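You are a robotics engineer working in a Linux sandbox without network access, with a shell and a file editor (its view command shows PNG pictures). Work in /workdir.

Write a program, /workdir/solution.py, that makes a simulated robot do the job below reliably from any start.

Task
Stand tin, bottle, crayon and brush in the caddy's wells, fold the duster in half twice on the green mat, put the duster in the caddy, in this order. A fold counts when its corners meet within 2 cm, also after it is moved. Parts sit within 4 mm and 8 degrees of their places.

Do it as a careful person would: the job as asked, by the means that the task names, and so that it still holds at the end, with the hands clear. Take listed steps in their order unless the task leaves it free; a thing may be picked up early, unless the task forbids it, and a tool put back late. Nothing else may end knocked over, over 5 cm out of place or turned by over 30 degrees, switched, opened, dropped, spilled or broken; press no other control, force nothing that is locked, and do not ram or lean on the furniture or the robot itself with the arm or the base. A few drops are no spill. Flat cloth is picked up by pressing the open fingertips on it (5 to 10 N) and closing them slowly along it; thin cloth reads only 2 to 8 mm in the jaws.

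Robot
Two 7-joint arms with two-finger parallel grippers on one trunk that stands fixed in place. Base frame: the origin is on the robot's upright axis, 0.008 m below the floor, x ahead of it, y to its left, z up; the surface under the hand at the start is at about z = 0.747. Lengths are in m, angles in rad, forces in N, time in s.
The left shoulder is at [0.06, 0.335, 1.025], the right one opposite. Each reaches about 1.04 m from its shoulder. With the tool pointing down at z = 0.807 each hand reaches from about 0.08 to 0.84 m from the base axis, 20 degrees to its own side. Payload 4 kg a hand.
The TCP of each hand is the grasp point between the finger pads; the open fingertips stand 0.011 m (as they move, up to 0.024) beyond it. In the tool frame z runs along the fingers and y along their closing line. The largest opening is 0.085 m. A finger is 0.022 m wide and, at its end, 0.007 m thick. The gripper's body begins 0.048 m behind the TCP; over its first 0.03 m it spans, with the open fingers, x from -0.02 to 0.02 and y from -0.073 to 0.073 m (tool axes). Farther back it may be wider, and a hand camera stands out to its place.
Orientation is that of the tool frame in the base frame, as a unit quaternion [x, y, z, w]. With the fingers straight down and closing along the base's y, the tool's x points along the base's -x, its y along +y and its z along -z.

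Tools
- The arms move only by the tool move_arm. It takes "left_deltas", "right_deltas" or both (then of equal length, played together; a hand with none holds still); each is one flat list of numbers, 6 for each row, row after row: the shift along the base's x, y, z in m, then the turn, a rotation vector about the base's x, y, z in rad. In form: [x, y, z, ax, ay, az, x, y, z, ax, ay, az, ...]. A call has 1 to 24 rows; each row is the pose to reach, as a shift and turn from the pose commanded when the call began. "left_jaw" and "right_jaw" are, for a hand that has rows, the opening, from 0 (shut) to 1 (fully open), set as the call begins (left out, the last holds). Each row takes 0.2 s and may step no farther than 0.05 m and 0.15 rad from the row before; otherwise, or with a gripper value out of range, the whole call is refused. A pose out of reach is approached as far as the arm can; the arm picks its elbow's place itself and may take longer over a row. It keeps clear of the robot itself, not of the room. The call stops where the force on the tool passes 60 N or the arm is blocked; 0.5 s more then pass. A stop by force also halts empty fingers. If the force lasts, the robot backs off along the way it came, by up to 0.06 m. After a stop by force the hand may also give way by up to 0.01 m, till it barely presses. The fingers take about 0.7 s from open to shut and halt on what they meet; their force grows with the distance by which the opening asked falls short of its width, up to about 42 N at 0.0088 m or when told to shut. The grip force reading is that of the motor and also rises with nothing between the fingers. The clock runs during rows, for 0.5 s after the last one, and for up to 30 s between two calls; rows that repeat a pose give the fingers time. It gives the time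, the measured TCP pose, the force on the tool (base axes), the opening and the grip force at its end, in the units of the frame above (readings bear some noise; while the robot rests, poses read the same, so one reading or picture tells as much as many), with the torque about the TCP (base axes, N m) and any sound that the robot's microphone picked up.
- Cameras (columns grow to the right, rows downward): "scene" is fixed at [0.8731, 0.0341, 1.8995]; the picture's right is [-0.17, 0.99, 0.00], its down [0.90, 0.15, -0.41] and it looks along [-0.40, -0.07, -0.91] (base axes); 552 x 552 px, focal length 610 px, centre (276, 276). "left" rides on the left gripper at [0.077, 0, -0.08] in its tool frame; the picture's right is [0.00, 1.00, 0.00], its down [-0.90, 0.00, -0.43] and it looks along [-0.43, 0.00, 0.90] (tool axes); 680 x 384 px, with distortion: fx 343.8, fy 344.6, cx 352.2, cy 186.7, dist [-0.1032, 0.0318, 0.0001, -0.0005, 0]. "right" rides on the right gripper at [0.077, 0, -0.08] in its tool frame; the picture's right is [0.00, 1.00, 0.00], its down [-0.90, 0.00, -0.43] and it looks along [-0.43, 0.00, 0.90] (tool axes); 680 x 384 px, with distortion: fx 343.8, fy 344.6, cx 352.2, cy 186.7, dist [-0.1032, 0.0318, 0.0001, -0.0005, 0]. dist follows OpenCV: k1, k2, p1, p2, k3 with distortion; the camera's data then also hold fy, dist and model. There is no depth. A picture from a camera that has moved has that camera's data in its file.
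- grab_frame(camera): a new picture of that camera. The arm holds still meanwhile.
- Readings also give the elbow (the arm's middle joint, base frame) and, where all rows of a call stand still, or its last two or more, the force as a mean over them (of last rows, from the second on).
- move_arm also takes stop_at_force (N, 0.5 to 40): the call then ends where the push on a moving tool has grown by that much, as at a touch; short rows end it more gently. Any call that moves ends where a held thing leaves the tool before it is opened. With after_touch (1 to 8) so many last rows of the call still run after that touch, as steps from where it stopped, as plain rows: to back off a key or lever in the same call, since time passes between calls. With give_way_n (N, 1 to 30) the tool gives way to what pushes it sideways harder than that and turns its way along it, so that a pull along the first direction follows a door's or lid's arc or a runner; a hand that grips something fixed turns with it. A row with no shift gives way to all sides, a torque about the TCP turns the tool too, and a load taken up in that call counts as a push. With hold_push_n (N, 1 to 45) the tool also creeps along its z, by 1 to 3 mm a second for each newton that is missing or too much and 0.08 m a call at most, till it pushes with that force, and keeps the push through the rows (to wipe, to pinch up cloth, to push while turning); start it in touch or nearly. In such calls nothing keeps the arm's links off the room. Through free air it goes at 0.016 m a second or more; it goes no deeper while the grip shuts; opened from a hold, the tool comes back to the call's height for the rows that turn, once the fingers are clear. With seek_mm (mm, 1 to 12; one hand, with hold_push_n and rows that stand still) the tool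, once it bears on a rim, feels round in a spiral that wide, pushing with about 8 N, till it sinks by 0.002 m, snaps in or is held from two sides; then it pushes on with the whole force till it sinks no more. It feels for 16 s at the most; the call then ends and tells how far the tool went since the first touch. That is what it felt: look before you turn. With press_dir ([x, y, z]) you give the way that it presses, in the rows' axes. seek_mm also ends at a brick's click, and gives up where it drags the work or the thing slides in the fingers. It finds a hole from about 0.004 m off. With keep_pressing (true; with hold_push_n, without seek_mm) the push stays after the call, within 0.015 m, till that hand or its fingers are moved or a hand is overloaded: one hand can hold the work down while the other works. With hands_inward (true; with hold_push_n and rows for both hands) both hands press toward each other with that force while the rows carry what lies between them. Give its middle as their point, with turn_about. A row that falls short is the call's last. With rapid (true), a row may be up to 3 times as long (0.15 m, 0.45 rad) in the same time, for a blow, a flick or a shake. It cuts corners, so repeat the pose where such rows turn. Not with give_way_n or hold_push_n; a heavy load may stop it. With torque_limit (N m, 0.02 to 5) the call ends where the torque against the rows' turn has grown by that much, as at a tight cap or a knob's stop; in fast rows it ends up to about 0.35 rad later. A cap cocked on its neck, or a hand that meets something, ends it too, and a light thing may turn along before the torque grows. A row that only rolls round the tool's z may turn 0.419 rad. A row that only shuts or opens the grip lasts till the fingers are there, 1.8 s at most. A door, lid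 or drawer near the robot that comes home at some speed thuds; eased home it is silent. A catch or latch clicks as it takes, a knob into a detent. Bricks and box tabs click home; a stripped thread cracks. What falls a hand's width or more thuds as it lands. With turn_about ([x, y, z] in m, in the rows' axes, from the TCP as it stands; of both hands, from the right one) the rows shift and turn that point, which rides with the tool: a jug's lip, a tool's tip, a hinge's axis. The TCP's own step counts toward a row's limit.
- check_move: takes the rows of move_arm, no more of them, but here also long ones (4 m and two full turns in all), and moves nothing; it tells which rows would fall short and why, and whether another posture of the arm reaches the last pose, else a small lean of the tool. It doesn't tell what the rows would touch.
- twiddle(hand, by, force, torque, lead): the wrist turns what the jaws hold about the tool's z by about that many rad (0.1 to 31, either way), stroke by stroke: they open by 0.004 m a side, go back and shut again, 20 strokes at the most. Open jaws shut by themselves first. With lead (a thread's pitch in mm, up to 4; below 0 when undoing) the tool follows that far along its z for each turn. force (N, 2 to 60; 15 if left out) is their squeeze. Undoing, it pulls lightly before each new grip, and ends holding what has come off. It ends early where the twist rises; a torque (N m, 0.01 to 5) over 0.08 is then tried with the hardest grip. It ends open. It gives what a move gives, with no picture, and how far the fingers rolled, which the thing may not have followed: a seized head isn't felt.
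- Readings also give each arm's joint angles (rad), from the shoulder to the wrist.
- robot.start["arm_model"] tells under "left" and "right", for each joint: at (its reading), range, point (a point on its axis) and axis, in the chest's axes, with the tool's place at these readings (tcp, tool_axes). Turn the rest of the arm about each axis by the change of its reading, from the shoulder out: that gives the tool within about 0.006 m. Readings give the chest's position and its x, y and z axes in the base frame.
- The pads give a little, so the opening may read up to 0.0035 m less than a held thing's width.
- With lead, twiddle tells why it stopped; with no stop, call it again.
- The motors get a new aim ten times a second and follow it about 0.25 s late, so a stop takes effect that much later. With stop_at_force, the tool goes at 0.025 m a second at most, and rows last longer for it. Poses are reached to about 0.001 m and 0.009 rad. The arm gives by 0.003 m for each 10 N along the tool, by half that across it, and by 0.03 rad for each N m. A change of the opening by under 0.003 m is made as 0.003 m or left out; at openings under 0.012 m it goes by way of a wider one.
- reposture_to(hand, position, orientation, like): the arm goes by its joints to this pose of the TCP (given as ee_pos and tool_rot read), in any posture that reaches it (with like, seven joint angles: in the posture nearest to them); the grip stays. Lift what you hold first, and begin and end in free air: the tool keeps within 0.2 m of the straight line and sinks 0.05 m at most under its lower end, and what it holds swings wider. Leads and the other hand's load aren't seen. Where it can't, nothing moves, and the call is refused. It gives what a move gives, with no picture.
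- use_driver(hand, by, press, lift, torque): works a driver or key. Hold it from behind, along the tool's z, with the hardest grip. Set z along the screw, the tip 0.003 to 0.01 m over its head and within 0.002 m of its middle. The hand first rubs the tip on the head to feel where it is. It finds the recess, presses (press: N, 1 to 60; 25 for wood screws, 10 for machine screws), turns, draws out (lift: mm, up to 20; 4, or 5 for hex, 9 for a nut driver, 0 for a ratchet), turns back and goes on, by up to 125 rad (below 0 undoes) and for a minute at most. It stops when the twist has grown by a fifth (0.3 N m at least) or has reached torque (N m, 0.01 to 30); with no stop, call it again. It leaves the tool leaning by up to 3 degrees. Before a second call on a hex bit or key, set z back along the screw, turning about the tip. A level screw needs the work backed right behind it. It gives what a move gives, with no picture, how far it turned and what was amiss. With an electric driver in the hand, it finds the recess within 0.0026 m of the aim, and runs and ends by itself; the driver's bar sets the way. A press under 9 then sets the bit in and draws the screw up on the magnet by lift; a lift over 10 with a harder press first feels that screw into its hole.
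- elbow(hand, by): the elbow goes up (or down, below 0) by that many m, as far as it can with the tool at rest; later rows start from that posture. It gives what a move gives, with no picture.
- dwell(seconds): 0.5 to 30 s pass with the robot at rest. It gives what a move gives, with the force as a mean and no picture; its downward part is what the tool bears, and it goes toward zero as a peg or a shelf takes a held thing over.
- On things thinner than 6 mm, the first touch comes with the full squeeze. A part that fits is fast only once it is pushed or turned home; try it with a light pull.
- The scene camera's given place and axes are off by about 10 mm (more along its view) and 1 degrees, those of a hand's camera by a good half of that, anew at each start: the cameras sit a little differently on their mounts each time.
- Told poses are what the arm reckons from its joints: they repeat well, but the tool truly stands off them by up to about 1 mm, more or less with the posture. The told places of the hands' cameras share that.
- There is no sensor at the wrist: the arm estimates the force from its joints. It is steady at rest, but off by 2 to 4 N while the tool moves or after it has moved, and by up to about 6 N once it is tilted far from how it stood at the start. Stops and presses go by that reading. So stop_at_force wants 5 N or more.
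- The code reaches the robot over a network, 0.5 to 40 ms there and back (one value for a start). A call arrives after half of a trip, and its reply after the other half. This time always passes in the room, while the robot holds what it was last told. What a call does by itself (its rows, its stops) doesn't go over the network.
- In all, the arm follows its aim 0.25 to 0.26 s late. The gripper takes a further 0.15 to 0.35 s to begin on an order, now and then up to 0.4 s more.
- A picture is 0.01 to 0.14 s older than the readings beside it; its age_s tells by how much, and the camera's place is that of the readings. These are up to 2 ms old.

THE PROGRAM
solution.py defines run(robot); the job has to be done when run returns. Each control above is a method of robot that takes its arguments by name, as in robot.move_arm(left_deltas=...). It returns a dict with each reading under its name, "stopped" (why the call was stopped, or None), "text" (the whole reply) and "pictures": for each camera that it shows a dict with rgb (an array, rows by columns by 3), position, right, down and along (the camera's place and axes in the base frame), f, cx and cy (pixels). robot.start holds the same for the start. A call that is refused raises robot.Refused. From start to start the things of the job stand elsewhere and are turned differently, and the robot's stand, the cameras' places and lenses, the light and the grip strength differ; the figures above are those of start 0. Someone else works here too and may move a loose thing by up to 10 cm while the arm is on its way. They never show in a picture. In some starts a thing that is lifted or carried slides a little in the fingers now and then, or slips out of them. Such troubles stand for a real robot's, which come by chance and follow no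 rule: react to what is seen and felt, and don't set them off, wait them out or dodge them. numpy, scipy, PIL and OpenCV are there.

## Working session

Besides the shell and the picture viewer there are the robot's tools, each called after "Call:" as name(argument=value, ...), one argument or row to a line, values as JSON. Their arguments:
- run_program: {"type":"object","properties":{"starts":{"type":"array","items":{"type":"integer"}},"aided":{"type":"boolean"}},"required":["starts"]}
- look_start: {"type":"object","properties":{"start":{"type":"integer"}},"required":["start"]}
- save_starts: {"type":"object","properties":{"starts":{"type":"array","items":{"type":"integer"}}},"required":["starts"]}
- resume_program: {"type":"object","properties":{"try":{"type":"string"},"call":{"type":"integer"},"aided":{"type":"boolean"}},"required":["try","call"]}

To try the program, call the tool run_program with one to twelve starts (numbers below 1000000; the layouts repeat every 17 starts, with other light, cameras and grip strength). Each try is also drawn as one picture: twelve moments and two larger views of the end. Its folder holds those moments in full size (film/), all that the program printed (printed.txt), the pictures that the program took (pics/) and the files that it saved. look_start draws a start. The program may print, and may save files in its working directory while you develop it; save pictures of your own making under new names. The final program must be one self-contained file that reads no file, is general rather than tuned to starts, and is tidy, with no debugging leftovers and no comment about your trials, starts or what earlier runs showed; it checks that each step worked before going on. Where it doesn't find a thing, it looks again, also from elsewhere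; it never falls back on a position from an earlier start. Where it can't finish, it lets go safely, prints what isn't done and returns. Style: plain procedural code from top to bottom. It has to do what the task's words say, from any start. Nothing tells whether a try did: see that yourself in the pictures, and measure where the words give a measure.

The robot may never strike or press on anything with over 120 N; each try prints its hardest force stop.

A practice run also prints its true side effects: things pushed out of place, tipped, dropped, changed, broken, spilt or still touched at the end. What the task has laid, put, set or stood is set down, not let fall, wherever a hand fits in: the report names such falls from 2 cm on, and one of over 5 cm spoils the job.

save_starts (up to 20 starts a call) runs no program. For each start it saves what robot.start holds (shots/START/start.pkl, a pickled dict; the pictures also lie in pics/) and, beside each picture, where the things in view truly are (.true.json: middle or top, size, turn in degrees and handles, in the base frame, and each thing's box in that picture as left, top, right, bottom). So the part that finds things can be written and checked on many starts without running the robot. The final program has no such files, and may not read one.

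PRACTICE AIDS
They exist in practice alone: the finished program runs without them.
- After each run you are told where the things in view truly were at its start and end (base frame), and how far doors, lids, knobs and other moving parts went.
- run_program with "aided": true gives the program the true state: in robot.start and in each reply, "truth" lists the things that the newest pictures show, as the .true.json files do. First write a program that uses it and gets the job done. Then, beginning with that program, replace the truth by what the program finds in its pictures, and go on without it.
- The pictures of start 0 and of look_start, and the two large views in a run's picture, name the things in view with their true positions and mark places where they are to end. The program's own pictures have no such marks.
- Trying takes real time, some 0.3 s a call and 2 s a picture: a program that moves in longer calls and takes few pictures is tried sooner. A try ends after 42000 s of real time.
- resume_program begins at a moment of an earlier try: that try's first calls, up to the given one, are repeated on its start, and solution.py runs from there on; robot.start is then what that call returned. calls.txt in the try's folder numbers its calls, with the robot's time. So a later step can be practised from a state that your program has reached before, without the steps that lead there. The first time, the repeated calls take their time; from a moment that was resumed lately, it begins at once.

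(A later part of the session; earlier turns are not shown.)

View /workdir/dev/m0.png

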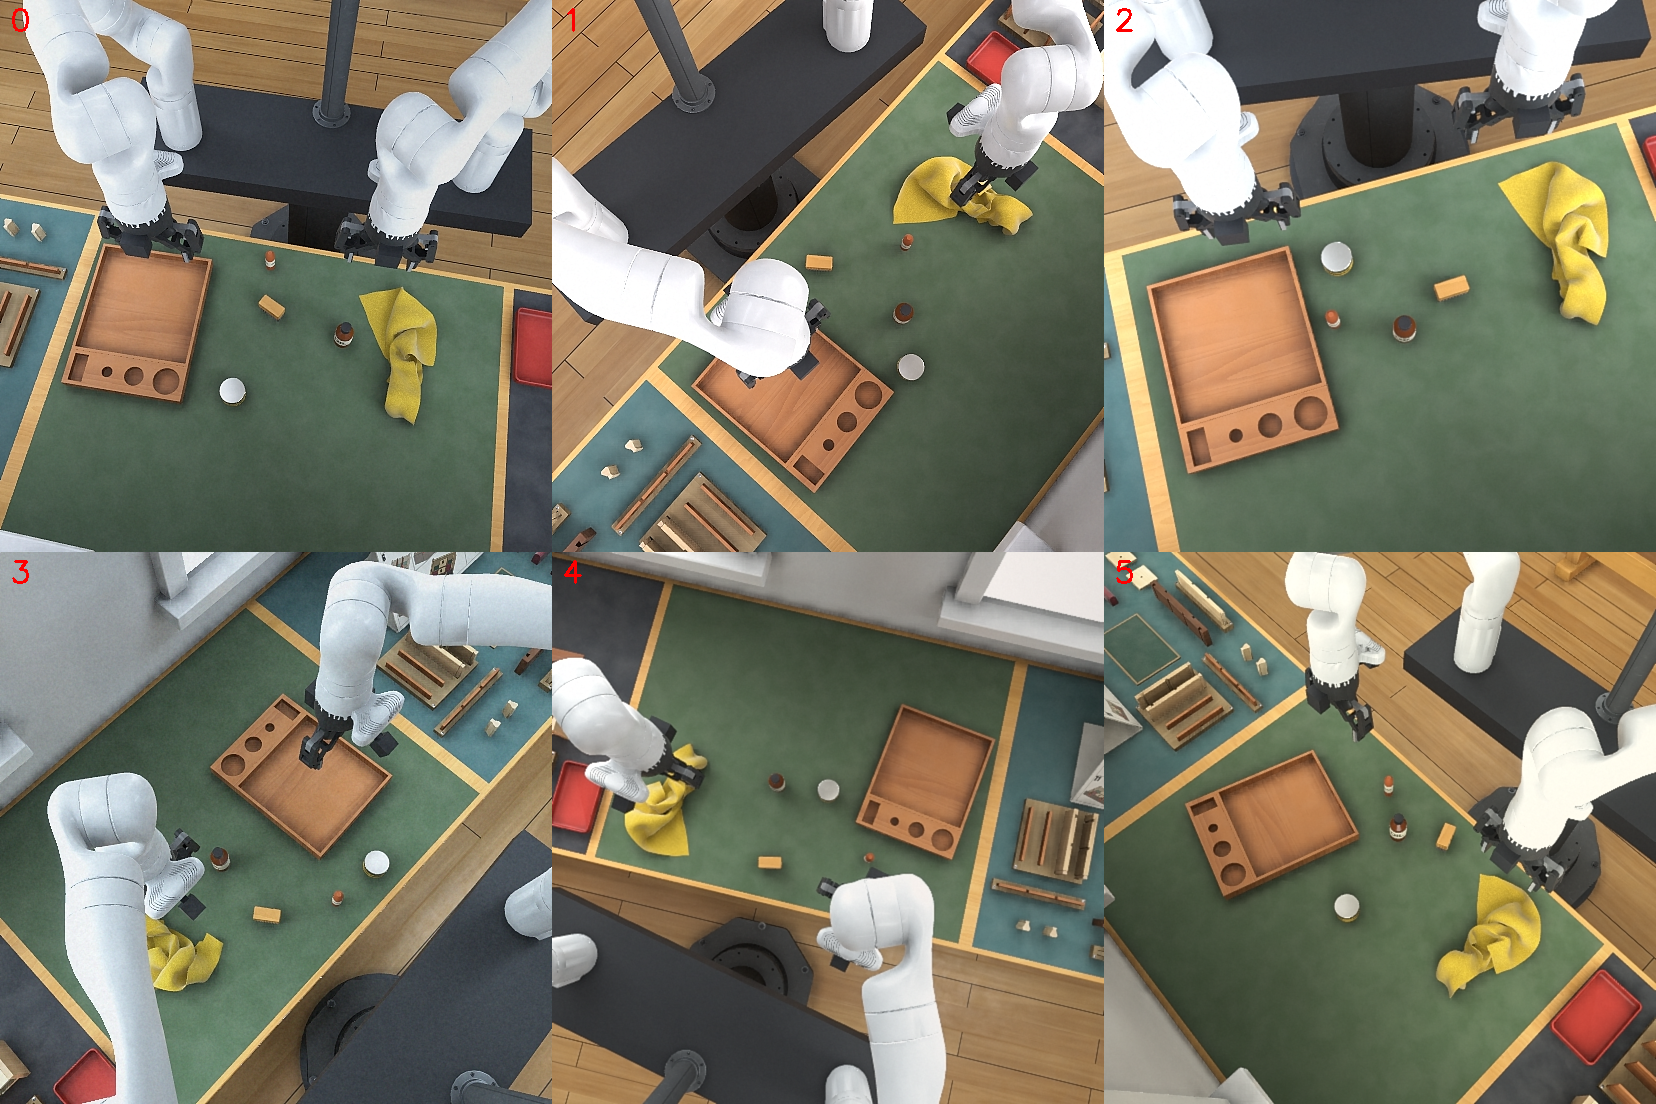

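View /workdir/dev/m1.png

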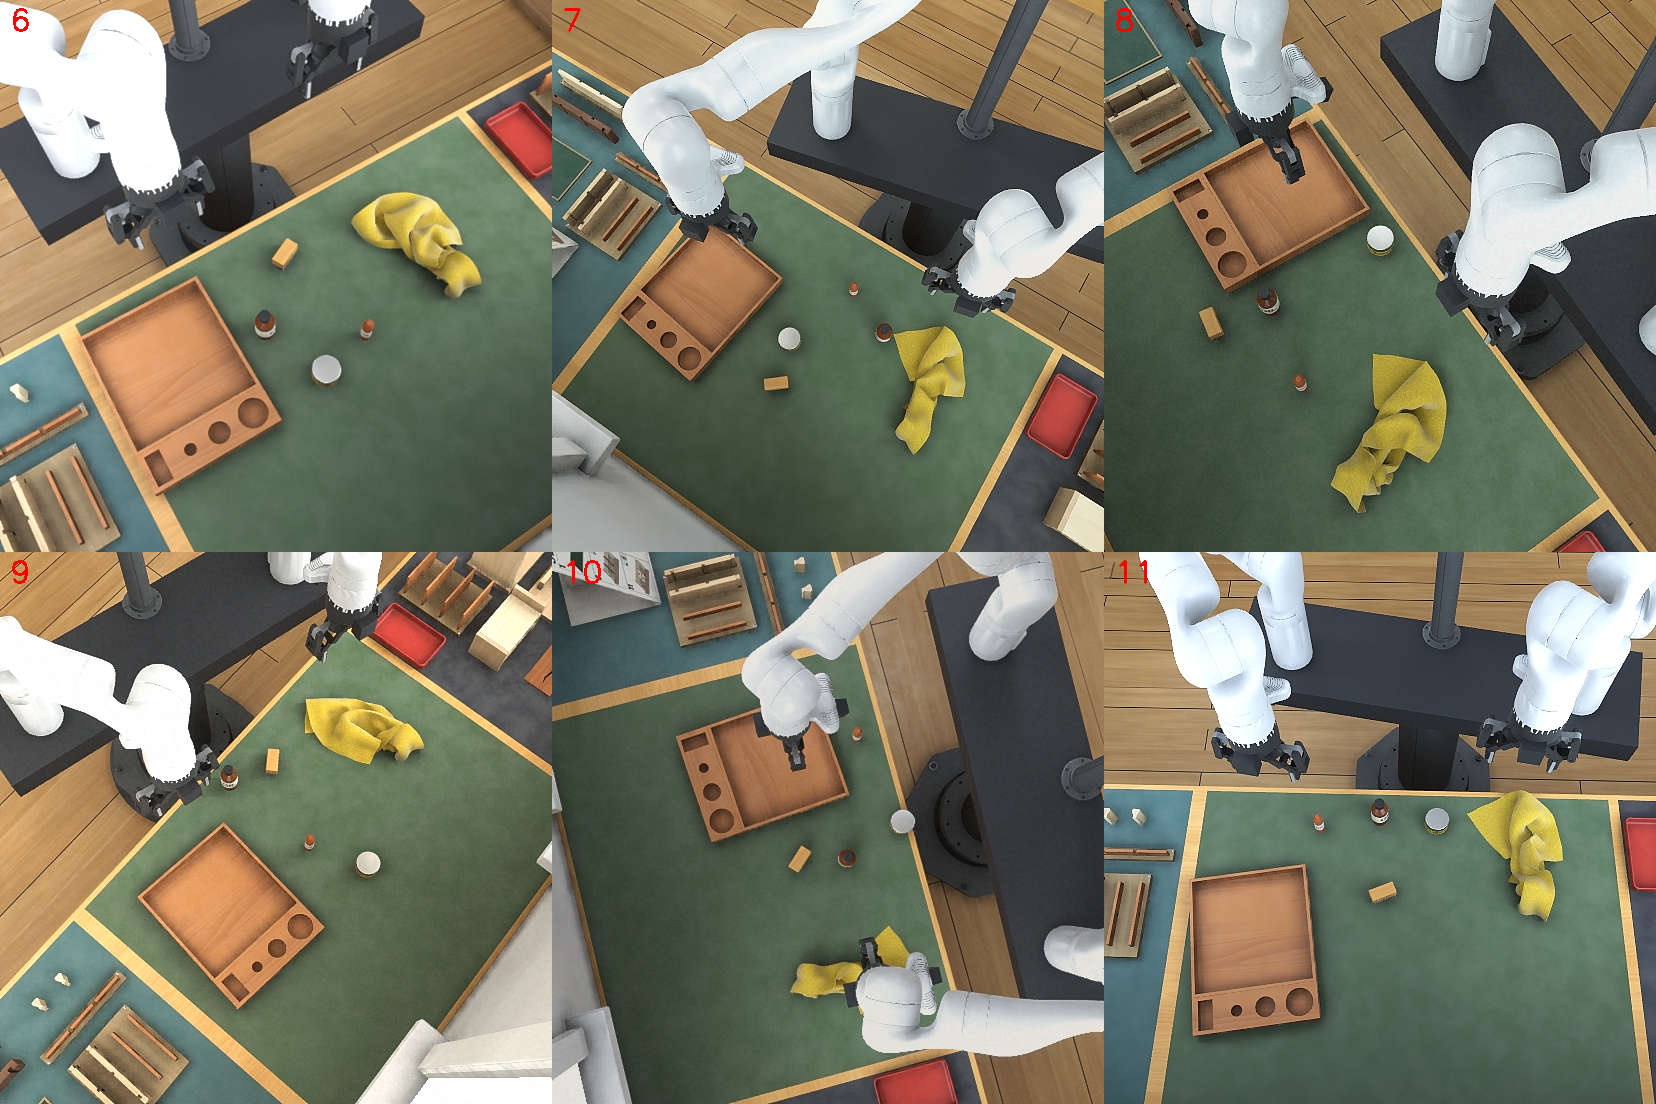

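View /workdir/dev/m2.png

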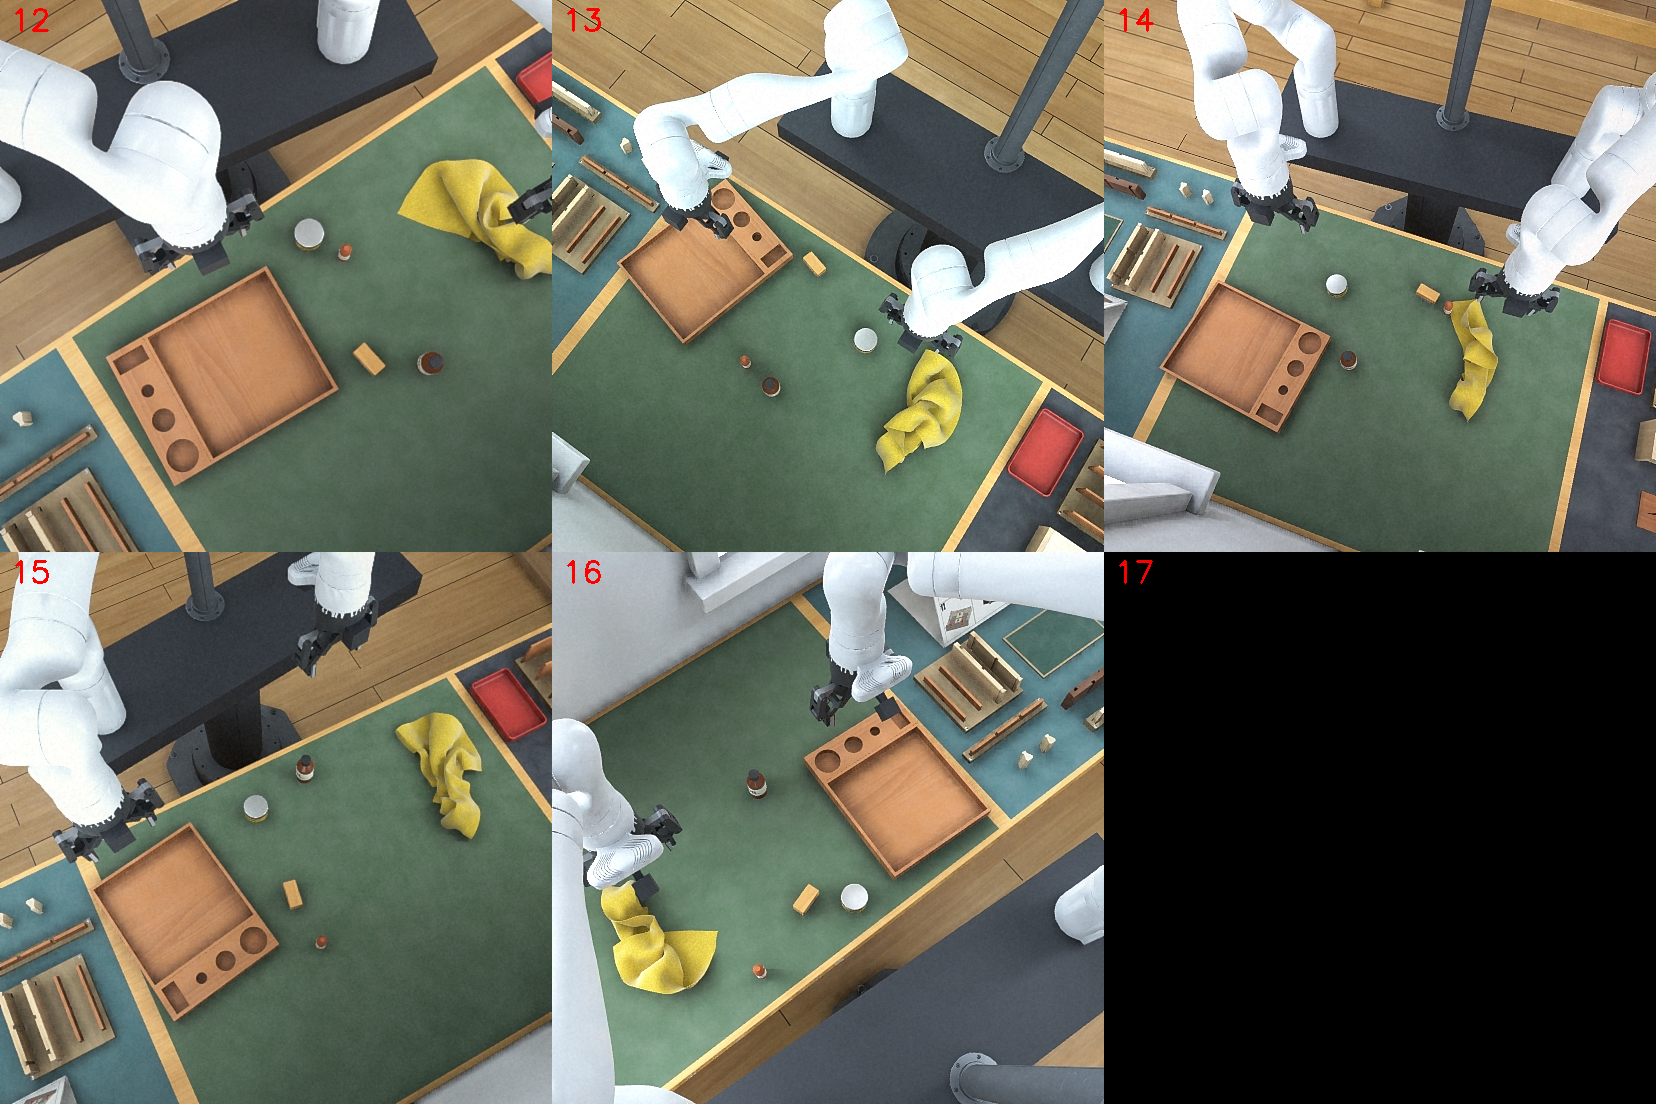

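```bash
cd /workdir; python3 - <<'E'
import json,pickle
for i in range(17):
    d=pickle.load(open(f'shots/{i}/start.pkl','rb'))
    print('==',i,d['left_ee_pos'],d['right_ee_pos'],d['chest position'],d['pictures']['scene']['position'],d['pictures']['scene']['f'],d['pictures']['left']['f'])
    seen=set()
    for c in ['scene','left','right']:
      for t in json.load(open(f'shots/{i}/pics/000_{c}.true.json'))['things']:
        t.pop('box',None)
        s=json.dumps(t)
        if s in seen: continue
        seen.add(s)
        print('  ',' '.join(f'{v}' if k=='name' else f'{k}={v}' for k,v in t.items() if k not in('corners','tilt')).replace(', ',','))
E
python3 -c "
import sys,pkgutil
print([m.name for m in pkgutil.iter_modules() if 'site-packages' in str(m.module_finder)])
import cv2,numpy,scipy;print(cv2.__version__,numpy.__version__,scipy.__version__)"
```

```text
== 0 [0.4445, 0.1195, 1.0372] [0.4981, -0.2176, 1.0637] [0.0, -0.0, 1.0246] [0.8731 0.0341 1.8995] 609.6 343.8
   caddy centre=[0.52,-0.303,0.76] size=[0.228,0.294,0.026] yaw=-90.0 foot_top_z=[0.747,0.773]
   wax tin centre=[0.63,-0.096,0.762] size=[0.048,0.048,0.029] yaw=56.0 foot_top_z=[0.747,0.776]
   oil bottle centre=[0.489,0.094,0.787] size=[0.034,0.034,0.079] yaw=161.0 foot_top_z=[0.747,0.827]
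   filler crayon centre=[0.357,-0.073,0.78] size=[0.018,0.018,0.066] yaw=-85.0 foot_top_z=[0.747,0.813]
   buffing brush centre=[0.454,-0.053,0.764] size=[0.05,0.024,0.033] yaw=-118.0 foot_top_z=[0.747,0.78]
   duster centre=[0.513,0.213,0.764] top_z=0.802 own_corners=[[0.633,0.247,0.749],[0.535,0.224,0.748],[0.391,0.116,0.748],[0.512,0.274,0.748]] lies_open=0.25
   green mat top=[0.649,-0.023,0.747] size=[0.84,0.676] yaw=89.0
   caddy top=[0.487,-0.303,0.752] size=[0.216,0.216] yaw=90.0
   short divider centre=[0.572,-0.536,0.763] size=[0.006,0.124,0.025] yaw=-91.0 foot_top_z=[0.751,0.776]
== 1 [0.5081, 0.1921, 0.992] [0.5, -0.2131, 1.0519] [-0.0001, 0.0001, 1.0249] [ 0.5954 -0.218   1.9211] 620.6 343.8
   caddy centre=[0.531,-0.255,0.761] size=[0.228,0.294,0.026] yaw=-82.0 foot_top_z=[0.748,0.774]
   wax tin centre=[0.651,-0.068,0.762] size=[0.048,0.048,0.029] yaw=115.0 foot_top_z=[0.748,0.777]
   oil bottle centre=[0.569,-0.01,0.787] size=[0.034,0.034,0.079] yaw=-135.0 foot_top_z=[0.748,0.827]
   filler crayon centre=[0.477,0.09,0.781] size=[0.018,0.018,0.066] yaw=-122.0 foot_top_z=[0.748,0.814]
   buffing brush centre=[0.391,-0.058,0.764] size=[0.05,0.024,0.033] yaw=42.0 foot_top_z=[0.748,0.781]
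   duster centre=[0.501,0.246,0.767] top_z=0.806 own_corners=[[0.6,0.312,0.75],[0.522,0.251,0.748],[0.428,0.105,0.748],[0.507,0.301,0.75]] lies_open=0.25
   green mat top=[0.618,0.039,0.748] size=[0.84,0.676] yaw=96.0
   caddy top=[0.499,-0.259,0.753] size=[0.216,0.216] yaw=98.0
   short divider centre=[0.608,-0.48,0.763] size=[0.006,0.124,0.025] yaw=-84.0 foot_top_z=[0.751,0.776]
   scrap tray centre=[0.352,0.503,0.759] size=[0.095,0.15,0.022] yaw=-84.0 foot_top_z=[0.748,0.77]
   drawer pull centre=[0.412,-0.531,0.769] size=[0.016,0.02,0.042] yaw=-84.0 foot_top_z=[0.748,0.789]
   short divider centre=[0.612,-0.522,0.763] size=[0.006,0.124,0.025] yaw=-84.0 foot_top_z=[0.751,0.776]
   long divider centre=[0.49,-0.548,0.763] size=[0.192,0.006,0.025] yaw=-84.0 foot_top_z=[0.751,0.776]
== 2 [0.4423, 0.1266, 1.0533] [0.5, -0.212, 0.9869] [0.0, 0.0001, 1.0249] [ 0.8379 -0.0546  1.9046] 758.3 343.8
   caddy centre=[0.625,-0.274,0.75] size=[0.228,0.294,0.026] yaw=-80.0 foot_top_z=[0.737,0.763]
   wax tin centre=[0.49,-0.112,0.752] size=[0.048,0.048,0.029] yaw=163.0 foot_top_z=[0.737,0.766]
   oil bottle centre=[0.617,-0.022,0.777] size=[0.034,0.034,0.079] yaw=168.0 foot_top_z=[0.737,0.816]
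   filler crayon centre=[0.589,-0.128,0.77] size=[0.018,0.018,0.066] yaw=173.0 foot_top_z=[0.737,0.803]
   buffing brush centre=[0.561,0.058,0.754] size=[0.05,0.024,0.033] yaw=101.0 foot_top_z=[0.737,0.77]
   duster centre=[0.52,0.252,0.756] top_z=0.799 own_corners=[[0.632,0.278,0.738],[0.528,0.262,0.738],[0.391,0.161,0.738],[0.537,0.309,0.74]] lies_open=0.26
   green mat top=[0.706,0.01,0.737] size=[0.84,0.676] yaw=99.0
   caddy top=[0.592,-0.279,0.742] size=[0.216,0.216] yaw=100.0
   drawer pull centre=[0.526,-0.569,0.758] size=[0.016,0.02,0.042] yaw=-81.0 foot_top_z=[0.737,0.779]
   short divider centre=[0.719,-0.509,0.753] size=[0.006,0.124,0.025] yaw=-81.0 foot_top_z=[0.74,0.765]
== 3 [0.5321, 0.1087, 1.0043] [0.4904, -0.2341, 1.0197] [0.0, 0.0, 1.0248] [0.2573 0.138  1.8599] 599.4 343.8
   caddy centre=[0.572,-0.255,0.747] size=[0.228,0.294,0.026] yaw=-89.0 foot_top_z=[0.734,0.76]
   wax tin centre=[0.335,-0.208,0.749] size=[0.048,0.048,0.029] yaw=110.0 foot_top_z=[0.734,0.763]
   oil bottle centre=[0.563,-0.01,0.774] size=[0.034,0.034,0.079] yaw=88.0 foot_top_z=[0.734,0.813]
   filler crayon centre=[0.345,-0.102,0.767] size=[0.018,0.018,0.066] yaw=124.0 foot_top_z=[0.734,0.8]
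   buffing brush centre=[0.424,0.009,0.751] size=[0.05,0.024,0.033] yaw=34.0 foot_top_z=[0.734,0.767]
   duster centre=[0.537,0.18,0.754] top_z=0.791 own_corners=[[0.644,0.217,0.735],[0.554,0.187,0.735],[0.489,0.108,0.739],[0.551,0.218,0.745]] lies_open=0.2
   green mat top=[0.622,-0.061,0.734] size=[0.84,0.676] yaw=88.0
   caddy top=[0.539,-0.256,0.739] size=[0.216,0.216] yaw=91.0
   scrap tray centre=[0.422,0.435,0.745] size=[0.095,0.15,0.022] yaw=-92.0 foot_top_z=[0.734,0.756]
   short divider centre=[0.543,-0.573,0.75] size=[0.006,0.124,0.025] yaw=-92.0 foot_top_z=[0.737,0.762]
== 4 [0.4957, 0.2231, 1.0471] [0.4278, -0.1674, 1.0716] [-0.0001, 0.0002, 1.0248] [ 0.4209 -0.0991  1.9341] 520.2 343.8
   caddy centre=[0.743,-0.21,0.756] size=[0.228,0.294,0.026] yaw=94.0 foot_top_z=[0.743,0.769]
   wax tin centre=[0.628,-0.019,0.758] size=[0.048,0.048,0.029] yaw=-160.0 foot_top_z=[0.743,0.772]
   oil bottle centre=[0.593,0.092,0.783] size=[0.034,0.034,0.079] yaw=9.0 foot_top_z=[0.743,0.822]
   filler crayon centre=[0.527,-0.165,0.776] size=[0.018,0.018,0.066] yaw=31.0 foot_top_z=[0.743,0.809]
   buffing brush centre=[0.426,0.028,0.76] size=[0.05,0.024,0.033] yaw=114.0 foot_top_z=[0.743,0.776]
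   duster centre=[0.47,0.297,0.762] top_z=0.806 own_corners=[[0.595,0.311,0.747],[0.495,0.295,0.744],[0.363,0.205,0.744],[0.486,0.342,0.744]] lies_open=0.25
   green mat top=[0.686,0.054,0.743] size=[0.84,0.676] yaw=102.0
   caddy top=[0.776,-0.208,0.748] size=[0.216,0.216] yaw=-86.0
   scrap tray centre=[0.374,0.489,0.754] size=[0.095,0.15,0.022] yaw=-78.0 foot_top_z=[0.743,0.765]
== 5 [0.5321, 0.1086, 1.0111] [0.5181, -0.2909, 0.9794] [-0.0, -0.0001, 1.025] [0.9096 0.2087 1.8616] 596.3 343.8
   caddy centre=[0.691,-0.337,0.748] size=[0.228,0.294,0.026] yaw=-108.0 foot_top_z=[0.735,0.761]
   wax tin centre=[0.711,-0.089,0.75] size=[0.048,0.048,0.029] yaw=138.0 foot_top_z=[0.735,0.764]
   oil bottle centre=[0.523,-0.134,0.775] size=[0.034,0.034,0.079] yaw=33.0 foot_top_z=[0.735,0.814]
   filler crayon centre=[0.466,-0.216,0.768] size=[0.018,0.018,0.066] yaw=11.0 foot_top_z=[0.735,0.801]
   buffing brush centre=[0.465,-0.054,0.752] size=[0.05,0.024,0.033] yaw=-159.0 foot_top_z=[0.735,0.768]
   duster centre=[0.574,0.148,0.753] top_z=0.787 own_corners=[[0.695,0.167,0.739],[0.602,0.155,0.736],[0.468,0.046,0.736],[0.599,0.199,0.736]] lies_open=0.25
   green mat top=[0.73,-0.123,0.735] size=[0.84,0.676] yaw=88.0
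   caddy top=[0.659,-0.327,0.74] size=[0.216,0.216] yaw=72.0
   scrap tray centre=[0.535,0.375,0.746] size=[0.095,0.15,0.022] yaw=-92.0 foot_top_z=[0.735,0.757]
   short divider centre=[0.645,-0.635,0.751] size=[0.006,0.124,0.025] yaw=-92.0 foot_top_z=[0.738,0.763]
   drawer pull centre=[0.444,-0.657,0.756] size=[0.016,0.02,0.042] yaw=-92.0 foot_top_z=[0.735,0.777]
== 6 [0.3751, 0.0299, 1.0467] [0.4531, -0.3005, 1.0454] [-0.0, 0.0001, 1.0248] [ 0.8971 -0.4186  1.8643] 680.4 343.8
   caddy centre=[0.56,-0.394,0.757] size=[0.228,0.294,0.026] yaw=-94.0 foot_top_z=[0.744,0.77]
   wax tin centre=[0.687,-0.182,0.759] size=[0.048,0.048,0.029] yaw=175.0 foot_top_z=[0.744,0.773]
   oil bottle centre=[0.567,-0.223,0.784] size=[0.034,0.034,0.079] yaw=-139.0 foot_top_z=[0.744,0.823]
   filler crayon centre=[0.671,-0.087,0.777] size=[0.018,0.018,0.066] yaw=-92.0 foot_top_z=[0.744,0.81]
   buffing brush centre=[0.472,-0.118,0.761] size=[0.05,0.024,0.033] yaw=-67.0 foot_top_z=[0.744,0.777]
   duster centre=[0.602,0.101,0.765] top_z=0.804 own_corners=[[0.708,0.139,0.747],[0.63,0.099,0.745],[0.484,0.029,0.745],[0.631,0.167,0.745]] lies_open=0.24
   green mat top=[0.725,-0.088,0.744] size=[0.84,0.676] yaw=87.0
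   caddy top=[0.527,-0.392,0.749] size=[0.216,0.216] yaw=86.0
   drawer pull centre=[0.436,-0.62,0.765] size=[0.016,0.02,0.042] yaw=-93.0 foot_top_z=[0.744,0.786]
== 7 [0.457, 0.0503, 0.9871] [0.4993, -0.3798, 1.0383] [-0.0001, 0.0001, 1.0246] [ 0.7419 -0.0868  1.9021] 535.8 343.8
   caddy centre=[0.574,-0.454,0.746] size=[0.228,0.294,0.026] yaw=-110.0 foot_top_z=[0.733,0.759]
   wax tin centre=[0.596,-0.234,0.748] size=[0.048,0.048,0.029] yaw=-120.0 foot_top_z=[0.733,0.762]
   oil bottle centre=[0.516,-0.048,0.773] size=[0.034,0.034,0.079] yaw=117.0 foot_top_z=[0.733,0.812]
   filler crayon centre=[0.448,-0.14,0.766] size=[0.018,0.018,0.066] yaw=-85.0 foot_top_z=[0.733,0.799]
   buffing brush centre=[0.693,-0.225,0.75] size=[0.05,0.024,0.033] yaw=-62.0 foot_top_z=[0.733,0.766]
   duster centre=[0.603,0.074,0.752] top_z=0.794 own_corners=[[0.723,0.096,0.734],[0.628,0.071,0.734],[0.505,-0.026,0.734],[0.583,0.154,0.734]] lies_open=0.25
   green mat top=[0.654,-0.172,0.733] size=[0.84,0.676] yaw=77.0
   caddy top=[0.543,-0.442,0.738] size=[0.216,0.216] yaw=70.0
   short divider centre=[0.478,-0.66,0.749] size=[0.006,0.124,0.025] yaw=-103.0 foot_top_z=[0.736,0.761]
   scrap tray centre=[0.551,0.353,0.744] size=[0.095,0.15,0.022] yaw=-103.0 foot_top_z=[0.733,0.755]
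   short divider centre=[0.469,-0.701,0.749] size=[0.006,0.124,0.025] yaw=-103.0 foot_top_z=[0.736,0.761]
== 8 [0.4194, 0.1899, 1.0723] [0.5134, -0.1778, 0.9907] [-0.0003, -0.0001, 1.0249] [0.6579 0.3638 1.8953] 692.6 343.8
   caddy centre=[0.536,-0.235,0.759] size=[0.228,0.294,0.026] yaw=-89.0 foot_top_z=[0.746,0.772]
   wax tin centre=[0.401,-0.064,0.76] size=[0.048,0.048,0.029] yaw=-117.0 foot_top_z=[0.746,0.775]
   oil bottle centre=[0.626,-0.057,0.785] size=[0.034,0.034,0.079] yaw=-116.0 foot_top_z=[0.746,0.825]
   filler crayon centre=[0.646,0.094,0.779] size=[0.018,0.018,0.066] yaw=-62.0 foot_top_z=[0.746,0.812]
   buffing brush centre=[0.727,-0.075,0.762] size=[0.05,0.024,0.033] yaw=85.0 foot_top_z=[0.746,0.779]
   duster centre=[0.57,0.241,0.765] top_z=0.808 own_corners=[[0.655,0.319,0.747],[0.579,0.268,0.746],[0.515,0.105,0.746],[0.53,0.306,0.746]] lies_open=0.26
   green mat top=[0.682,0.086,0.746] size=[0.84,0.676] yaw=93.0
   caddy top=[0.503,-0.235,0.751] size=[0.216,0.216] yaw=91.0
   short divider centre=[0.641,-0.432,0.761] size=[0.006,0.124,0.025] yaw=-87.0 foot_top_z=[0.749,0.774]
   drawer pull centre=[0.442,-0.471,0.766] size=[0.016,0.02,0.042] yaw=-87.0 foot_top_z=[0.746,0.787]
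   long divider centre=[0.518,-0.492,0.761] size=[0.192,0.006,0.025] yaw=-87.0 foot_top_z=[0.749,0.774]
   short divider centre=[0.643,-0.474,0.761] size=[0.006,0.124,0.025] yaw=-87.0 foot_top_z=[0.749,0.774]
   drawer side centre=[0.645,-0.516,0.774] size=[0.01,0.146,0.05] yaw=-87.0 foot_top_z=[0.749,0.799]
== 9 [0.432, 0.1582, 1.0703] [0.4945, -0.2253, 1.0426] [-0.0001, -0.0001, 1.0248] [ 0.944  -0.3733  2.2221] 758.3 343.8
   caddy centre=[0.65,-0.247,0.748] size=[0.228,0.294,0.026] yaw=-83.0 foot_top_z=[0.735,0.761]
   wax tin centre=[0.73,0.034,0.749] size=[0.048,0.048,0.029] yaw=69.0 foot_top_z=[0.735,0.764]
   oil bottle centre=[0.419,-0.089,0.774] size=[0.034,0.034,0.079] yaw=-35.0 foot_top_z=[0.735,0.814]
   filler crayon centre=[0.628,-0.038,0.768] size=[0.018,0.018,0.066] yaw=32.0 foot_top_z=[0.735,0.801]
   buffing brush centre=[0.438,0.008,0.751] size=[0.05,0.024,0.033] yaw=139.0 foot_top_z=[0.735,0.768]
   duster centre=[0.494,0.223,0.75] top_z=0.79 own_corners=[[0.59,0.293,0.735],[0.486,0.231,0.735],[0.417,0.109,0.735],[0.555,0.178,0.735]] lies_open=0.26
   green mat top=[0.693,0.015,0.735] size=[0.84,0.676] yaw=104.0
   caddy top=[0.618,-0.251,0.74] size=[0.216,0.216] yaw=97.0
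   scrap tray centre=[0.362,0.435,0.746] size=[0.095,0.15,0.022] yaw=-76.0 foot_top_z=[0.735,0.757]
== 10 [0.4701, 0.2726, 1.021] [0.517, -0.1667, 1.0172] [-0.0001, -0.0, 1.0248] [0.5215 0.1161 2.2881] 758.3 343.8
   caddy centre=[0.585,-0.165,0.76] size=[0.228,0.294,0.026] yaw=-83.0 foot_top_z=[0.747,0.773]
   wax tin centre=[0.332,0.008,0.762] size=[0.048,0.048,0.029] yaw=-15.0 foot_top_z=[0.747,0.776]
   oil bottle centre=[0.459,0.056,0.787] size=[0.034,0.034,0.079] yaw=-118.0 foot_top_z=[0.747,0.826]
   filler crayon centre=[0.383,-0.185,0.78] size=[0.018,0.018,0.066] yaw=-121.0 foot_top_z=[0.747,0.813]
   buffing brush centre=[0.551,0.037,0.764] size=[0.05,0.024,0.033] yaw=-135.0 foot_top_z=[0.747,0.78]
   duster centre=[0.505,0.291,0.766] top_z=0.805 own_corners=[[0.625,0.296,0.749],[0.527,0.296,0.748],[0.404,0.207,0.748],[0.499,0.366,0.748]] lies_open=0.24
   green mat top=[0.661,0.054,0.747] size=[0.84,0.676] yaw=92.0
   caddy top=[0.552,-0.169,0.752] size=[0.216,0.216] yaw=97.0
   scrap tray centre=[0.427,0.535,0.758] size=[0.095,0.15,0.022] yaw=-88.0 foot_top_z=[0.747,0.769]
   short divider centre=[0.617,-0.463,0.763] size=[0.006,0.124,0.025] yaw=-88.0 foot_top_z=[0.75,0.775]
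   drawer pull centre=[0.419,-0.501,0.768] size=[0.016,0.02,0.042] yaw=-88.0 foot_top_z=[0.747,0.789]
   short divider centre=[0.619,-0.505,0.763] size=[0.006,0.124,0.025] yaw=-88.0 foot_top_z=[0.75,0.775]
   long divider centre=[0.495,-0.523,0.763] size=[0.192,0.006,0.025] yaw=-88.0 foot_top_z=[0.75,0.775]
== 11 [0.4246, 0.1745, 1.0698] [0.496, -0.2228, 1.0265] [0.0, 0.0, 1.0247] [0.9186 0.0494 1.9122] 629.3 343.8
   caddy centre=[0.739,-0.237,0.756] size=[0.228,0.294,0.026] yaw=-71.0 foot_top_z=[0.743,0.769]
   wax tin centre=[0.421,0.064,0.758] size=[0.048,0.048,0.029] yaw=0.0 foot_top_z=[0.743,0.772]
   oil bottle centre=[0.43,-0.052,0.783] size=[0.034,0.034,0.079] yaw=67.0 foot_top_z=[0.743,0.822]
   filler crayon centre=[0.477,-0.168,0.776] size=[0.018,0.018,0.066] yaw=15.0 foot_top_z=[0.743,0.809]
   buffing brush centre=[0.591,-0.015,0.76] size=[0.05,0.024,0.033] yaw=123.0 foot_top_z=[0.743,0.776]
   duster centre=[0.468,0.251,0.762] top_z=0.809 own_corners=[[0.587,0.304,0.746],[0.49,0.256,0.744],[0.387,0.123,0.744],[0.452,0.325,0.744]] lies_open=0.28
   green mat top=[0.702,0.046,0.743] size=[0.84,0.676] yaw=99.0
   caddy top=[0.708,-0.247,0.748] size=[0.216,0.216] yaw=109.0
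   drawer pull centre=[0.528,-0.534,0.764] size=[0.016,0.02,0.042] yaw=-81.0 foot_top_z=[0.743,0.785]
   short divider centre=[0.72,-0.473,0.759] size=[0.006,0.124,0.025] yaw=-81.0 foot_top_z=[0.746,0.771]
   long divider centre=[0.606,-0.547,0.759] size=[0.192,0.006,0.025] yaw=-81.0 foot_top_z=[0.746,0.771]
== 12 [0.5008, 0.3778, 1.0381] [0.3736, -0.0407, 1.0881] [-0.0001, 0.0002, 1.0248] [ 0.5871 -0.0391  1.9177] 726.7 343.8
   caddy centre=[0.495,-0.105,0.756] size=[0.228,0.294,0.026] yaw=-176.0 foot_top_z=[0.743,0.769]
   wax tin centre=[0.352,0.119,0.758] size=[0.048,0.048,0.029] yaw=85.0 foot_top_z=[0.743,0.772]
   oil bottle centre=[0.624,0.196,0.783] size=[0.034,0.034,0.079] yaw=50.0 foot_top_z=[0.743,0.822]
   filler crayon centre=[0.407,0.155,0.776] size=[0.018,0.018,0.066] yaw=40.0 foot_top_z=[0.743,0.809]
   buffing brush centre=[0.576,0.114,0.76] size=[0.05,0.024,0.033] yaw=-164.0 foot_top_z=[0.743,0.776]
   duster centre=[0.473,0.398,0.765] top_z=0.811 own_corners=[[0.573,0.458,0.744],[0.492,0.406,0.744],[0.38,0.27,0.744],[0.473,0.454,0.744]] lies_open=0.27
   green mat top=[0.607,0.163,0.743] size=[0.84,0.676] yaw=98.0
   caddy top=[0.493,-0.072,0.748] size=[0.216,0.216] yaw=4.0
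   scrap tray centre=[0.323,0.616,0.754] size=[0.095,0.15,0.022] yaw=-82.0 foot_top_z=[0.743,0.765]
== 13 [0.4564, 0.0538, 0.9986] [0.4966, -0.3829, 0.9917] [0.0001, -0.0001, 1.0249] [0.7724 0.0676 2.2606] 748.3 343.8
   caddy centre=[0.512,-0.404,0.744] size=[0.228,0.294,0.026] yaw=75.0 foot_top_z=[0.731,0.757]
   wax tin centre=[0.469,-0.027,0.745] size=[0.048,0.048,0.029] yaw=107.0 foot_top_z=[0.731,0.76]
   oil bottle centre=[0.656,-0.132,0.771] size=[0.034,0.034,0.079] yaw=0.0 foot_top_z=[0.731,0.81]
   filler crayon centre=[0.644,-0.203,0.764] size=[0.018,0.018,0.066] yaw=-68.0 foot_top_z=[0.731,0.797]
   buffing brush centre=[0.393,-0.205,0.747] size=[0.05,0.024,0.033] yaw=74.0 foot_top_z=[0.731,0.764]
   duster centre=[0.546,0.145,0.752] top_z=0.795 own_corners=[[0.671,0.151,0.734],[0.571,0.143,0.732],[0.419,0.109,0.732],[0.585,0.189,0.737]] lies_open=0.24
   green mat top=[0.669,-0.101,0.731] size=[0.84,0.676] yaw=90.0
   caddy top=[0.544,-0.413,0.736] size=[0.216,0.216] yaw=-105.0
   short divider centre=[0.6,-0.615,0.747] size=[0.006,0.124,0.025] yaw=-90.0 foot_top_z=[0.734,0.759]
   drawer pull centre=[0.399,-0.644,0.752] size=[0.016,0.02,0.042] yaw=-90.0 foot_top_z=[0.731,0.773]
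   long divider centre=[0.474,-0.669,0.747] size=[0.192,0.006,0.025] yaw=-90.0 foot_top_z=[0.734,0.759]
   short divider centre=[0.599,-0.657,0.747] size=[0.006,0.124,0.025] yaw=-90.0 foot_top_z=[0.734,0.759]
   drawer side centre=[0.599,-0.7,0.759] size=[0.01,0.146,0.05] yaw=-90.0 foot_top_z=[0.734,0.784]
   drawer pull centre=[0.399,-0.704,0.752] size=[0.016,0.02,0.042] yaw=-90.0 foot_top_z=[0.731,0.773]
   scrap tray centre=[0.458,0.391,0.742] size=[0.095,0.15,0.022] yaw=-90.0 foot_top_z=[0.731,0.753]
   drawer side centre=[0.599,-0.745,0.759] size=[0.01,0.146,0.05] yaw=-90.0 foot_top_z=[0.734,0.784]
== 14 [0.5072, 0.1956, 0.9796] [0.4902, -0.2353, 1.036] [-0.0001, 0.0, 1.0247] [0.853  0.0526 1.8839] 517.6 343.8
   caddy centre=[0.692,-0.29,0.748] size=[0.228,0.294,0.026] yaw=-11.0 foot_top_z=[0.735,0.761]
   wax tin centre=[0.488,-0.149,0.75] size=[0.048,0.048,0.029] yaw=-149.0 foot_top_z=[0.735,0.764]
   oil bottle centre=[0.649,-0.07,0.775] size=[0.034,0.034,0.079] yaw=-156.0 foot_top_z=[0.735,0.814]
   filler crayon centre=[0.474,0.109,0.769] size=[0.018,0.018,0.066] yaw=91.0 foot_top_z=[0.735,0.803]
   buffing brush centre=[0.451,0.057,0.752] size=[0.05,0.024,0.033] yaw=-105.0 foot_top_z=[0.735,0.768]
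   duster centre=[0.573,0.192,0.755] top_z=0.797 own_corners=[[0.699,0.209,0.737],[0.6,0.187,0.736],[0.451,0.108,0.736],[0.581,0.237,0.773]] lies_open=0.19
   green mat top=[0.655,0.008,0.735] size=[0.84,0.676] yaw=87.0
   caddy top=[0.686,-0.322,0.74] size=[0.216,0.216] yaw=169.0
   scrap tray centre=[0.468,0.509,0.746] size=[0.095,0.15,0.022] yaw=-93.0 foot_top_z=[0.735,0.757]
   short divider centre=[0.561,-0.503,0.751] size=[0.006,0.124,0.025] yaw=-93.0 foot_top_z=[0.738,0.763]
   drawer pull centre=[0.359,-0.522,0.756] size=[0.016,0.02,0.042] yaw=-93.0 foot_top_z=[0.735,0.777]
   short divider centre=[0.558,-0.545,0.751] size=[0.006,0.124,0.025] yaw=-93.0 foot_top_z=[0.738,0.763]
   long divider centre=[0.433,-0.551,0.751] size=[0.192,0.006,0.025] yaw=-93.0 foot_top_z=[0.738,0.763]
== 15 [0.3759, 0.0103, 1.0417] [0.4576, -0.4293, 1.0663] [0.0, 0.0001, 1.0248] [ 0.8183 -0.4047  1.892 ] 606.1 343.8
   caddy centre=[0.529,-0.422,0.754] size=[0.228,0.294,0.026] yaw=-89.0 foot_top_z=[0.741,0.767]
   wax tin centre=[0.427,-0.189,0.756] size=[0.048,0.048,0.029] yaw=-100.0 foot_top_z=[0.741,0.77]
   oil bottle centre=[0.419,-0.064,0.781] size=[0.034,0.034,0.079] yaw=-96.0 foot_top_z=[0.741,0.82]
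   filler crayon centre=[0.716,-0.242,0.774] size=[0.018,0.018,0.066] yaw=93.0 foot_top_z=[0.741,0.807]
   buffing brush centre=[0.612,-0.231,0.758] size=[0.05,0.024,0.033] yaw=-18.0 foot_top_z=[0.741,0.774]
   duster centre=[0.596,0.168,0.759] top_z=0.807 own_corners=[[0.713,0.137,0.742],[0.615,0.157,0.742],[0.447,0.153,0.742],[0.62,0.241,0.742]] lies_open=0.27
   green mat top=[0.687,-0.132,0.741] size=[0.84,0.676] yaw=83.0
   caddy top=[0.496,-0.423,0.746] size=[0.216,0.216] yaw=91.0
   short divider centre=[0.557,-0.634,0.757] size=[0.006,0.124,0.025] yaw=-97.0 foot_top_z=[0.744,0.769]
   drawer pull centre=[0.355,-0.638,0.762] size=[0.016,0.02,0.042] yaw=-97.0 foot_top_z=[0.741,0.783]
   long divider centre=[0.426,-0.673,0.757] size=[0.192,0.006,0.025] yaw=-97.0 foot_top_z=[0.744,0.769]
   short divider centre=[0.551,-0.676,0.757] size=[0.006,0.124,0.025] yaw=-97.0 foot_top_z=[0.744,0.769]
   drawer pull centre=[0.347,-0.698,0.762] size=[0.016,0.02,0.042] yaw=-97.0 foot_top_z=[0.741,0.783]
   drawer side centre=[0.546,-0.719,0.769] size=[0.01,0.146,0.05] yaw=-97.0 foot_top_z=[0.744,0.794]
== 16 [0.477, 0.2612, 1.0123] [0.5247, -0.1413, 0.9939] [0.0001, 0.0, 1.0248] [0.0979 0.1722 1.8591] 620.4 343.8
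   caddy centre=[0.448,-0.195,0.76] size=[0.228,0.294,0.026] yaw=-89.0 foot_top_z=[0.747,0.773]
   wax tin centre=[0.307,-0.003,0.761] size=[0.048,0.048,0.029] yaw=177.0 foot_top_z=[0.747,0.776]
   oil bottle centre=[0.591,0.029,0.787] size=[0.034,0.034,0.079] yaw=-64.0 foot_top_z=[0.747,0.826]
   filler crayon centre=[0.288,0.205,0.78] size=[0.018,0.018,0.066] yaw=-57.0 foot_top_z=[0.747,0.813]
   buffing brush centre=[0.352,0.071,0.763] size=[0.05,0.024,0.033] yaw=112.0 foot_top_z=[0.747,0.78]
   duster centre=[0.457,0.343,0.768] top_z=0.805 own_corners=[[0.583,0.358,0.751],[0.483,0.352,0.747],[0.397,0.232,0.748],[0.466,0.396,0.775]] lies_open=0.24
   green mat top=[0.581,0.129,0.747] size=[0.84,0.676] yaw=94.0
   caddy top=[0.415,-0.196,0.752] size=[0.216,0.216] yaw=91.0
   short divider centre=[0.549,-0.389,0.763] size=[0.006,0.124,0.025] yaw=-86.0 foot_top_z=[0.75,0.775]
   short divider centre=[0.551,-0.431,0.763] size=[0.006,0.124,0.025] yaw=-86.0 foot_top_z=[0.75,0.775]
   drawer side centre=[0.554,-0.474,0.775] size=[0.01,0.146,0.05] yaw=-86.0 foot_top_z=[0.75,0.8]
   long divider centre=[0.427,-0.452,0.763] size=[0.192,0.006,0.025] yaw=-86.0 foot_top_z=[0.75,0.775]
   drawer pull centre=[0.351,-0.432,0.768] size=[0.016,0.02,0.042] yaw=-86.0 foot_top_z=[0.747,0.789]
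   drawer side centre=[0.557,-0.519,0.775] size=[0.01,0.146,0.05] yaw=-86.0 foot_top_z=[0.75,0.8]
['OpenGL', 'PIL', 'absl', 'etils', 'fsspec', 'glfw', 'importlib_resources', 'mujoco', 'numpy', 'scipy', 'typing_extensions', 'zipp']
4.12.0 2.3.5 1.16.1
```

```bash
cd /workdir; cat > solution.py <<'E'
import time, pickle
import numpy as np
from scipy.spatial.transform import Rotation as Rot
DOWN = Rot.from_quat([0,1,0,0])
def rot(yaw, pitch=0):
    return Rot.from_euler('z',yaw)*Rot.from_euler('y',pitch)*DOWN
def run(robot):
    S={'r':robot.start}
    pics=[]
    def go(jaws={},**tg):
        d={}
        n=1
        for h,(p,R) in tg.items():
            dp=np.array(p)-S['r'][h+'_ee_pos']; dr=(R*Rot.from_quat(S['r'][h+'_tool_rot']).inv()).as_rotvec()
            d[h]=np.r_[dp,dr]
            n=max(n,int(np.ceil(max(np.linalg.norm(dp)/0.045,np.linalg.norm(dr)/0.14))))
        kw={h+'_deltas':[float(x) for i in range(1,n+1) for x in v*i/n] for h,v in d.items()}
        for h,j in jaws.items(): kw[h+'_jaw']=j
        t=time.time()
        S['r']=robot.move_arm(**kw)
        print('move',n,'real',round(time.time()-t,2),'t',S['r']['time'],S['r']['stopped'],list(S['r']['pictures']),[(np.round(np.array(S['r'][h+'_ee_pos'])-tg[h][0],4),S['r'][h+'_joint angles']) for h in tg])
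    def pic(c):
        t=time.time()
        r=robot.grab_frame(camera=c)
        print('pic',round(time.time()-t,2),list(r.keys()))
        pics.append((c,r,S['r']))
    tr={t['name']:t for t in robot.start['truth'] if 'centre' in t}
    z=0.747
    c=np.array(tr['caddy']['centre'])
    d=np.array(tr['duster']['centre'])
    go(right=([c[0]+0.05,c[1],z+0.25],rot(0,0.45)),left=([d[0]+0.03,d[1],z+0.22],rot(0,0.45)))
    print(S['r']['text'])
    pic('right');pic('left');pic('scene')
    print(pics[-1][1]['text'])
    go(right=([c[0]+0.14,c[1],z+0.10],rot(0,0.45)),left=([d[0]+0.03,d[1],z+0.14],rot(0,0.0)))
    pic('right');pic('left')
    go(right=([c[0]+0.11,c[1],z+0.15],rot(1.57,0.0)),left=([d[0],d[1]-0.03,z+0.14],rot(-1.57,0.45)))
    pic('right');pic('left')
    go(right=([c[0]+0.11,c[1],z+0.15],rot(0,0.0)),left=([d[0],d[1]+0.15,z+0.25],rot(0,0.0)))
    pic('right')
    go(right=([c[0]+0.11,c[1],z+0.15],rot(-1.57,0.0)))
    pic('right')
    for n in ['wax tin','oil bottle','buffing brush','filler crayon']:
        p=tr[n]['centre']
        go(right=([p[0],p[1],z+0.13],rot(0,0.0)))
        pic('right')
    go(right=([p[0]+0.15,p[1],z+0.13],rot(0,0.0)),jaws={'right':0})
    pic('right');pic('scene')
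    pickle.dump(pics,open('pics.pkl','wb'))
E
```

```text
(no output)
```

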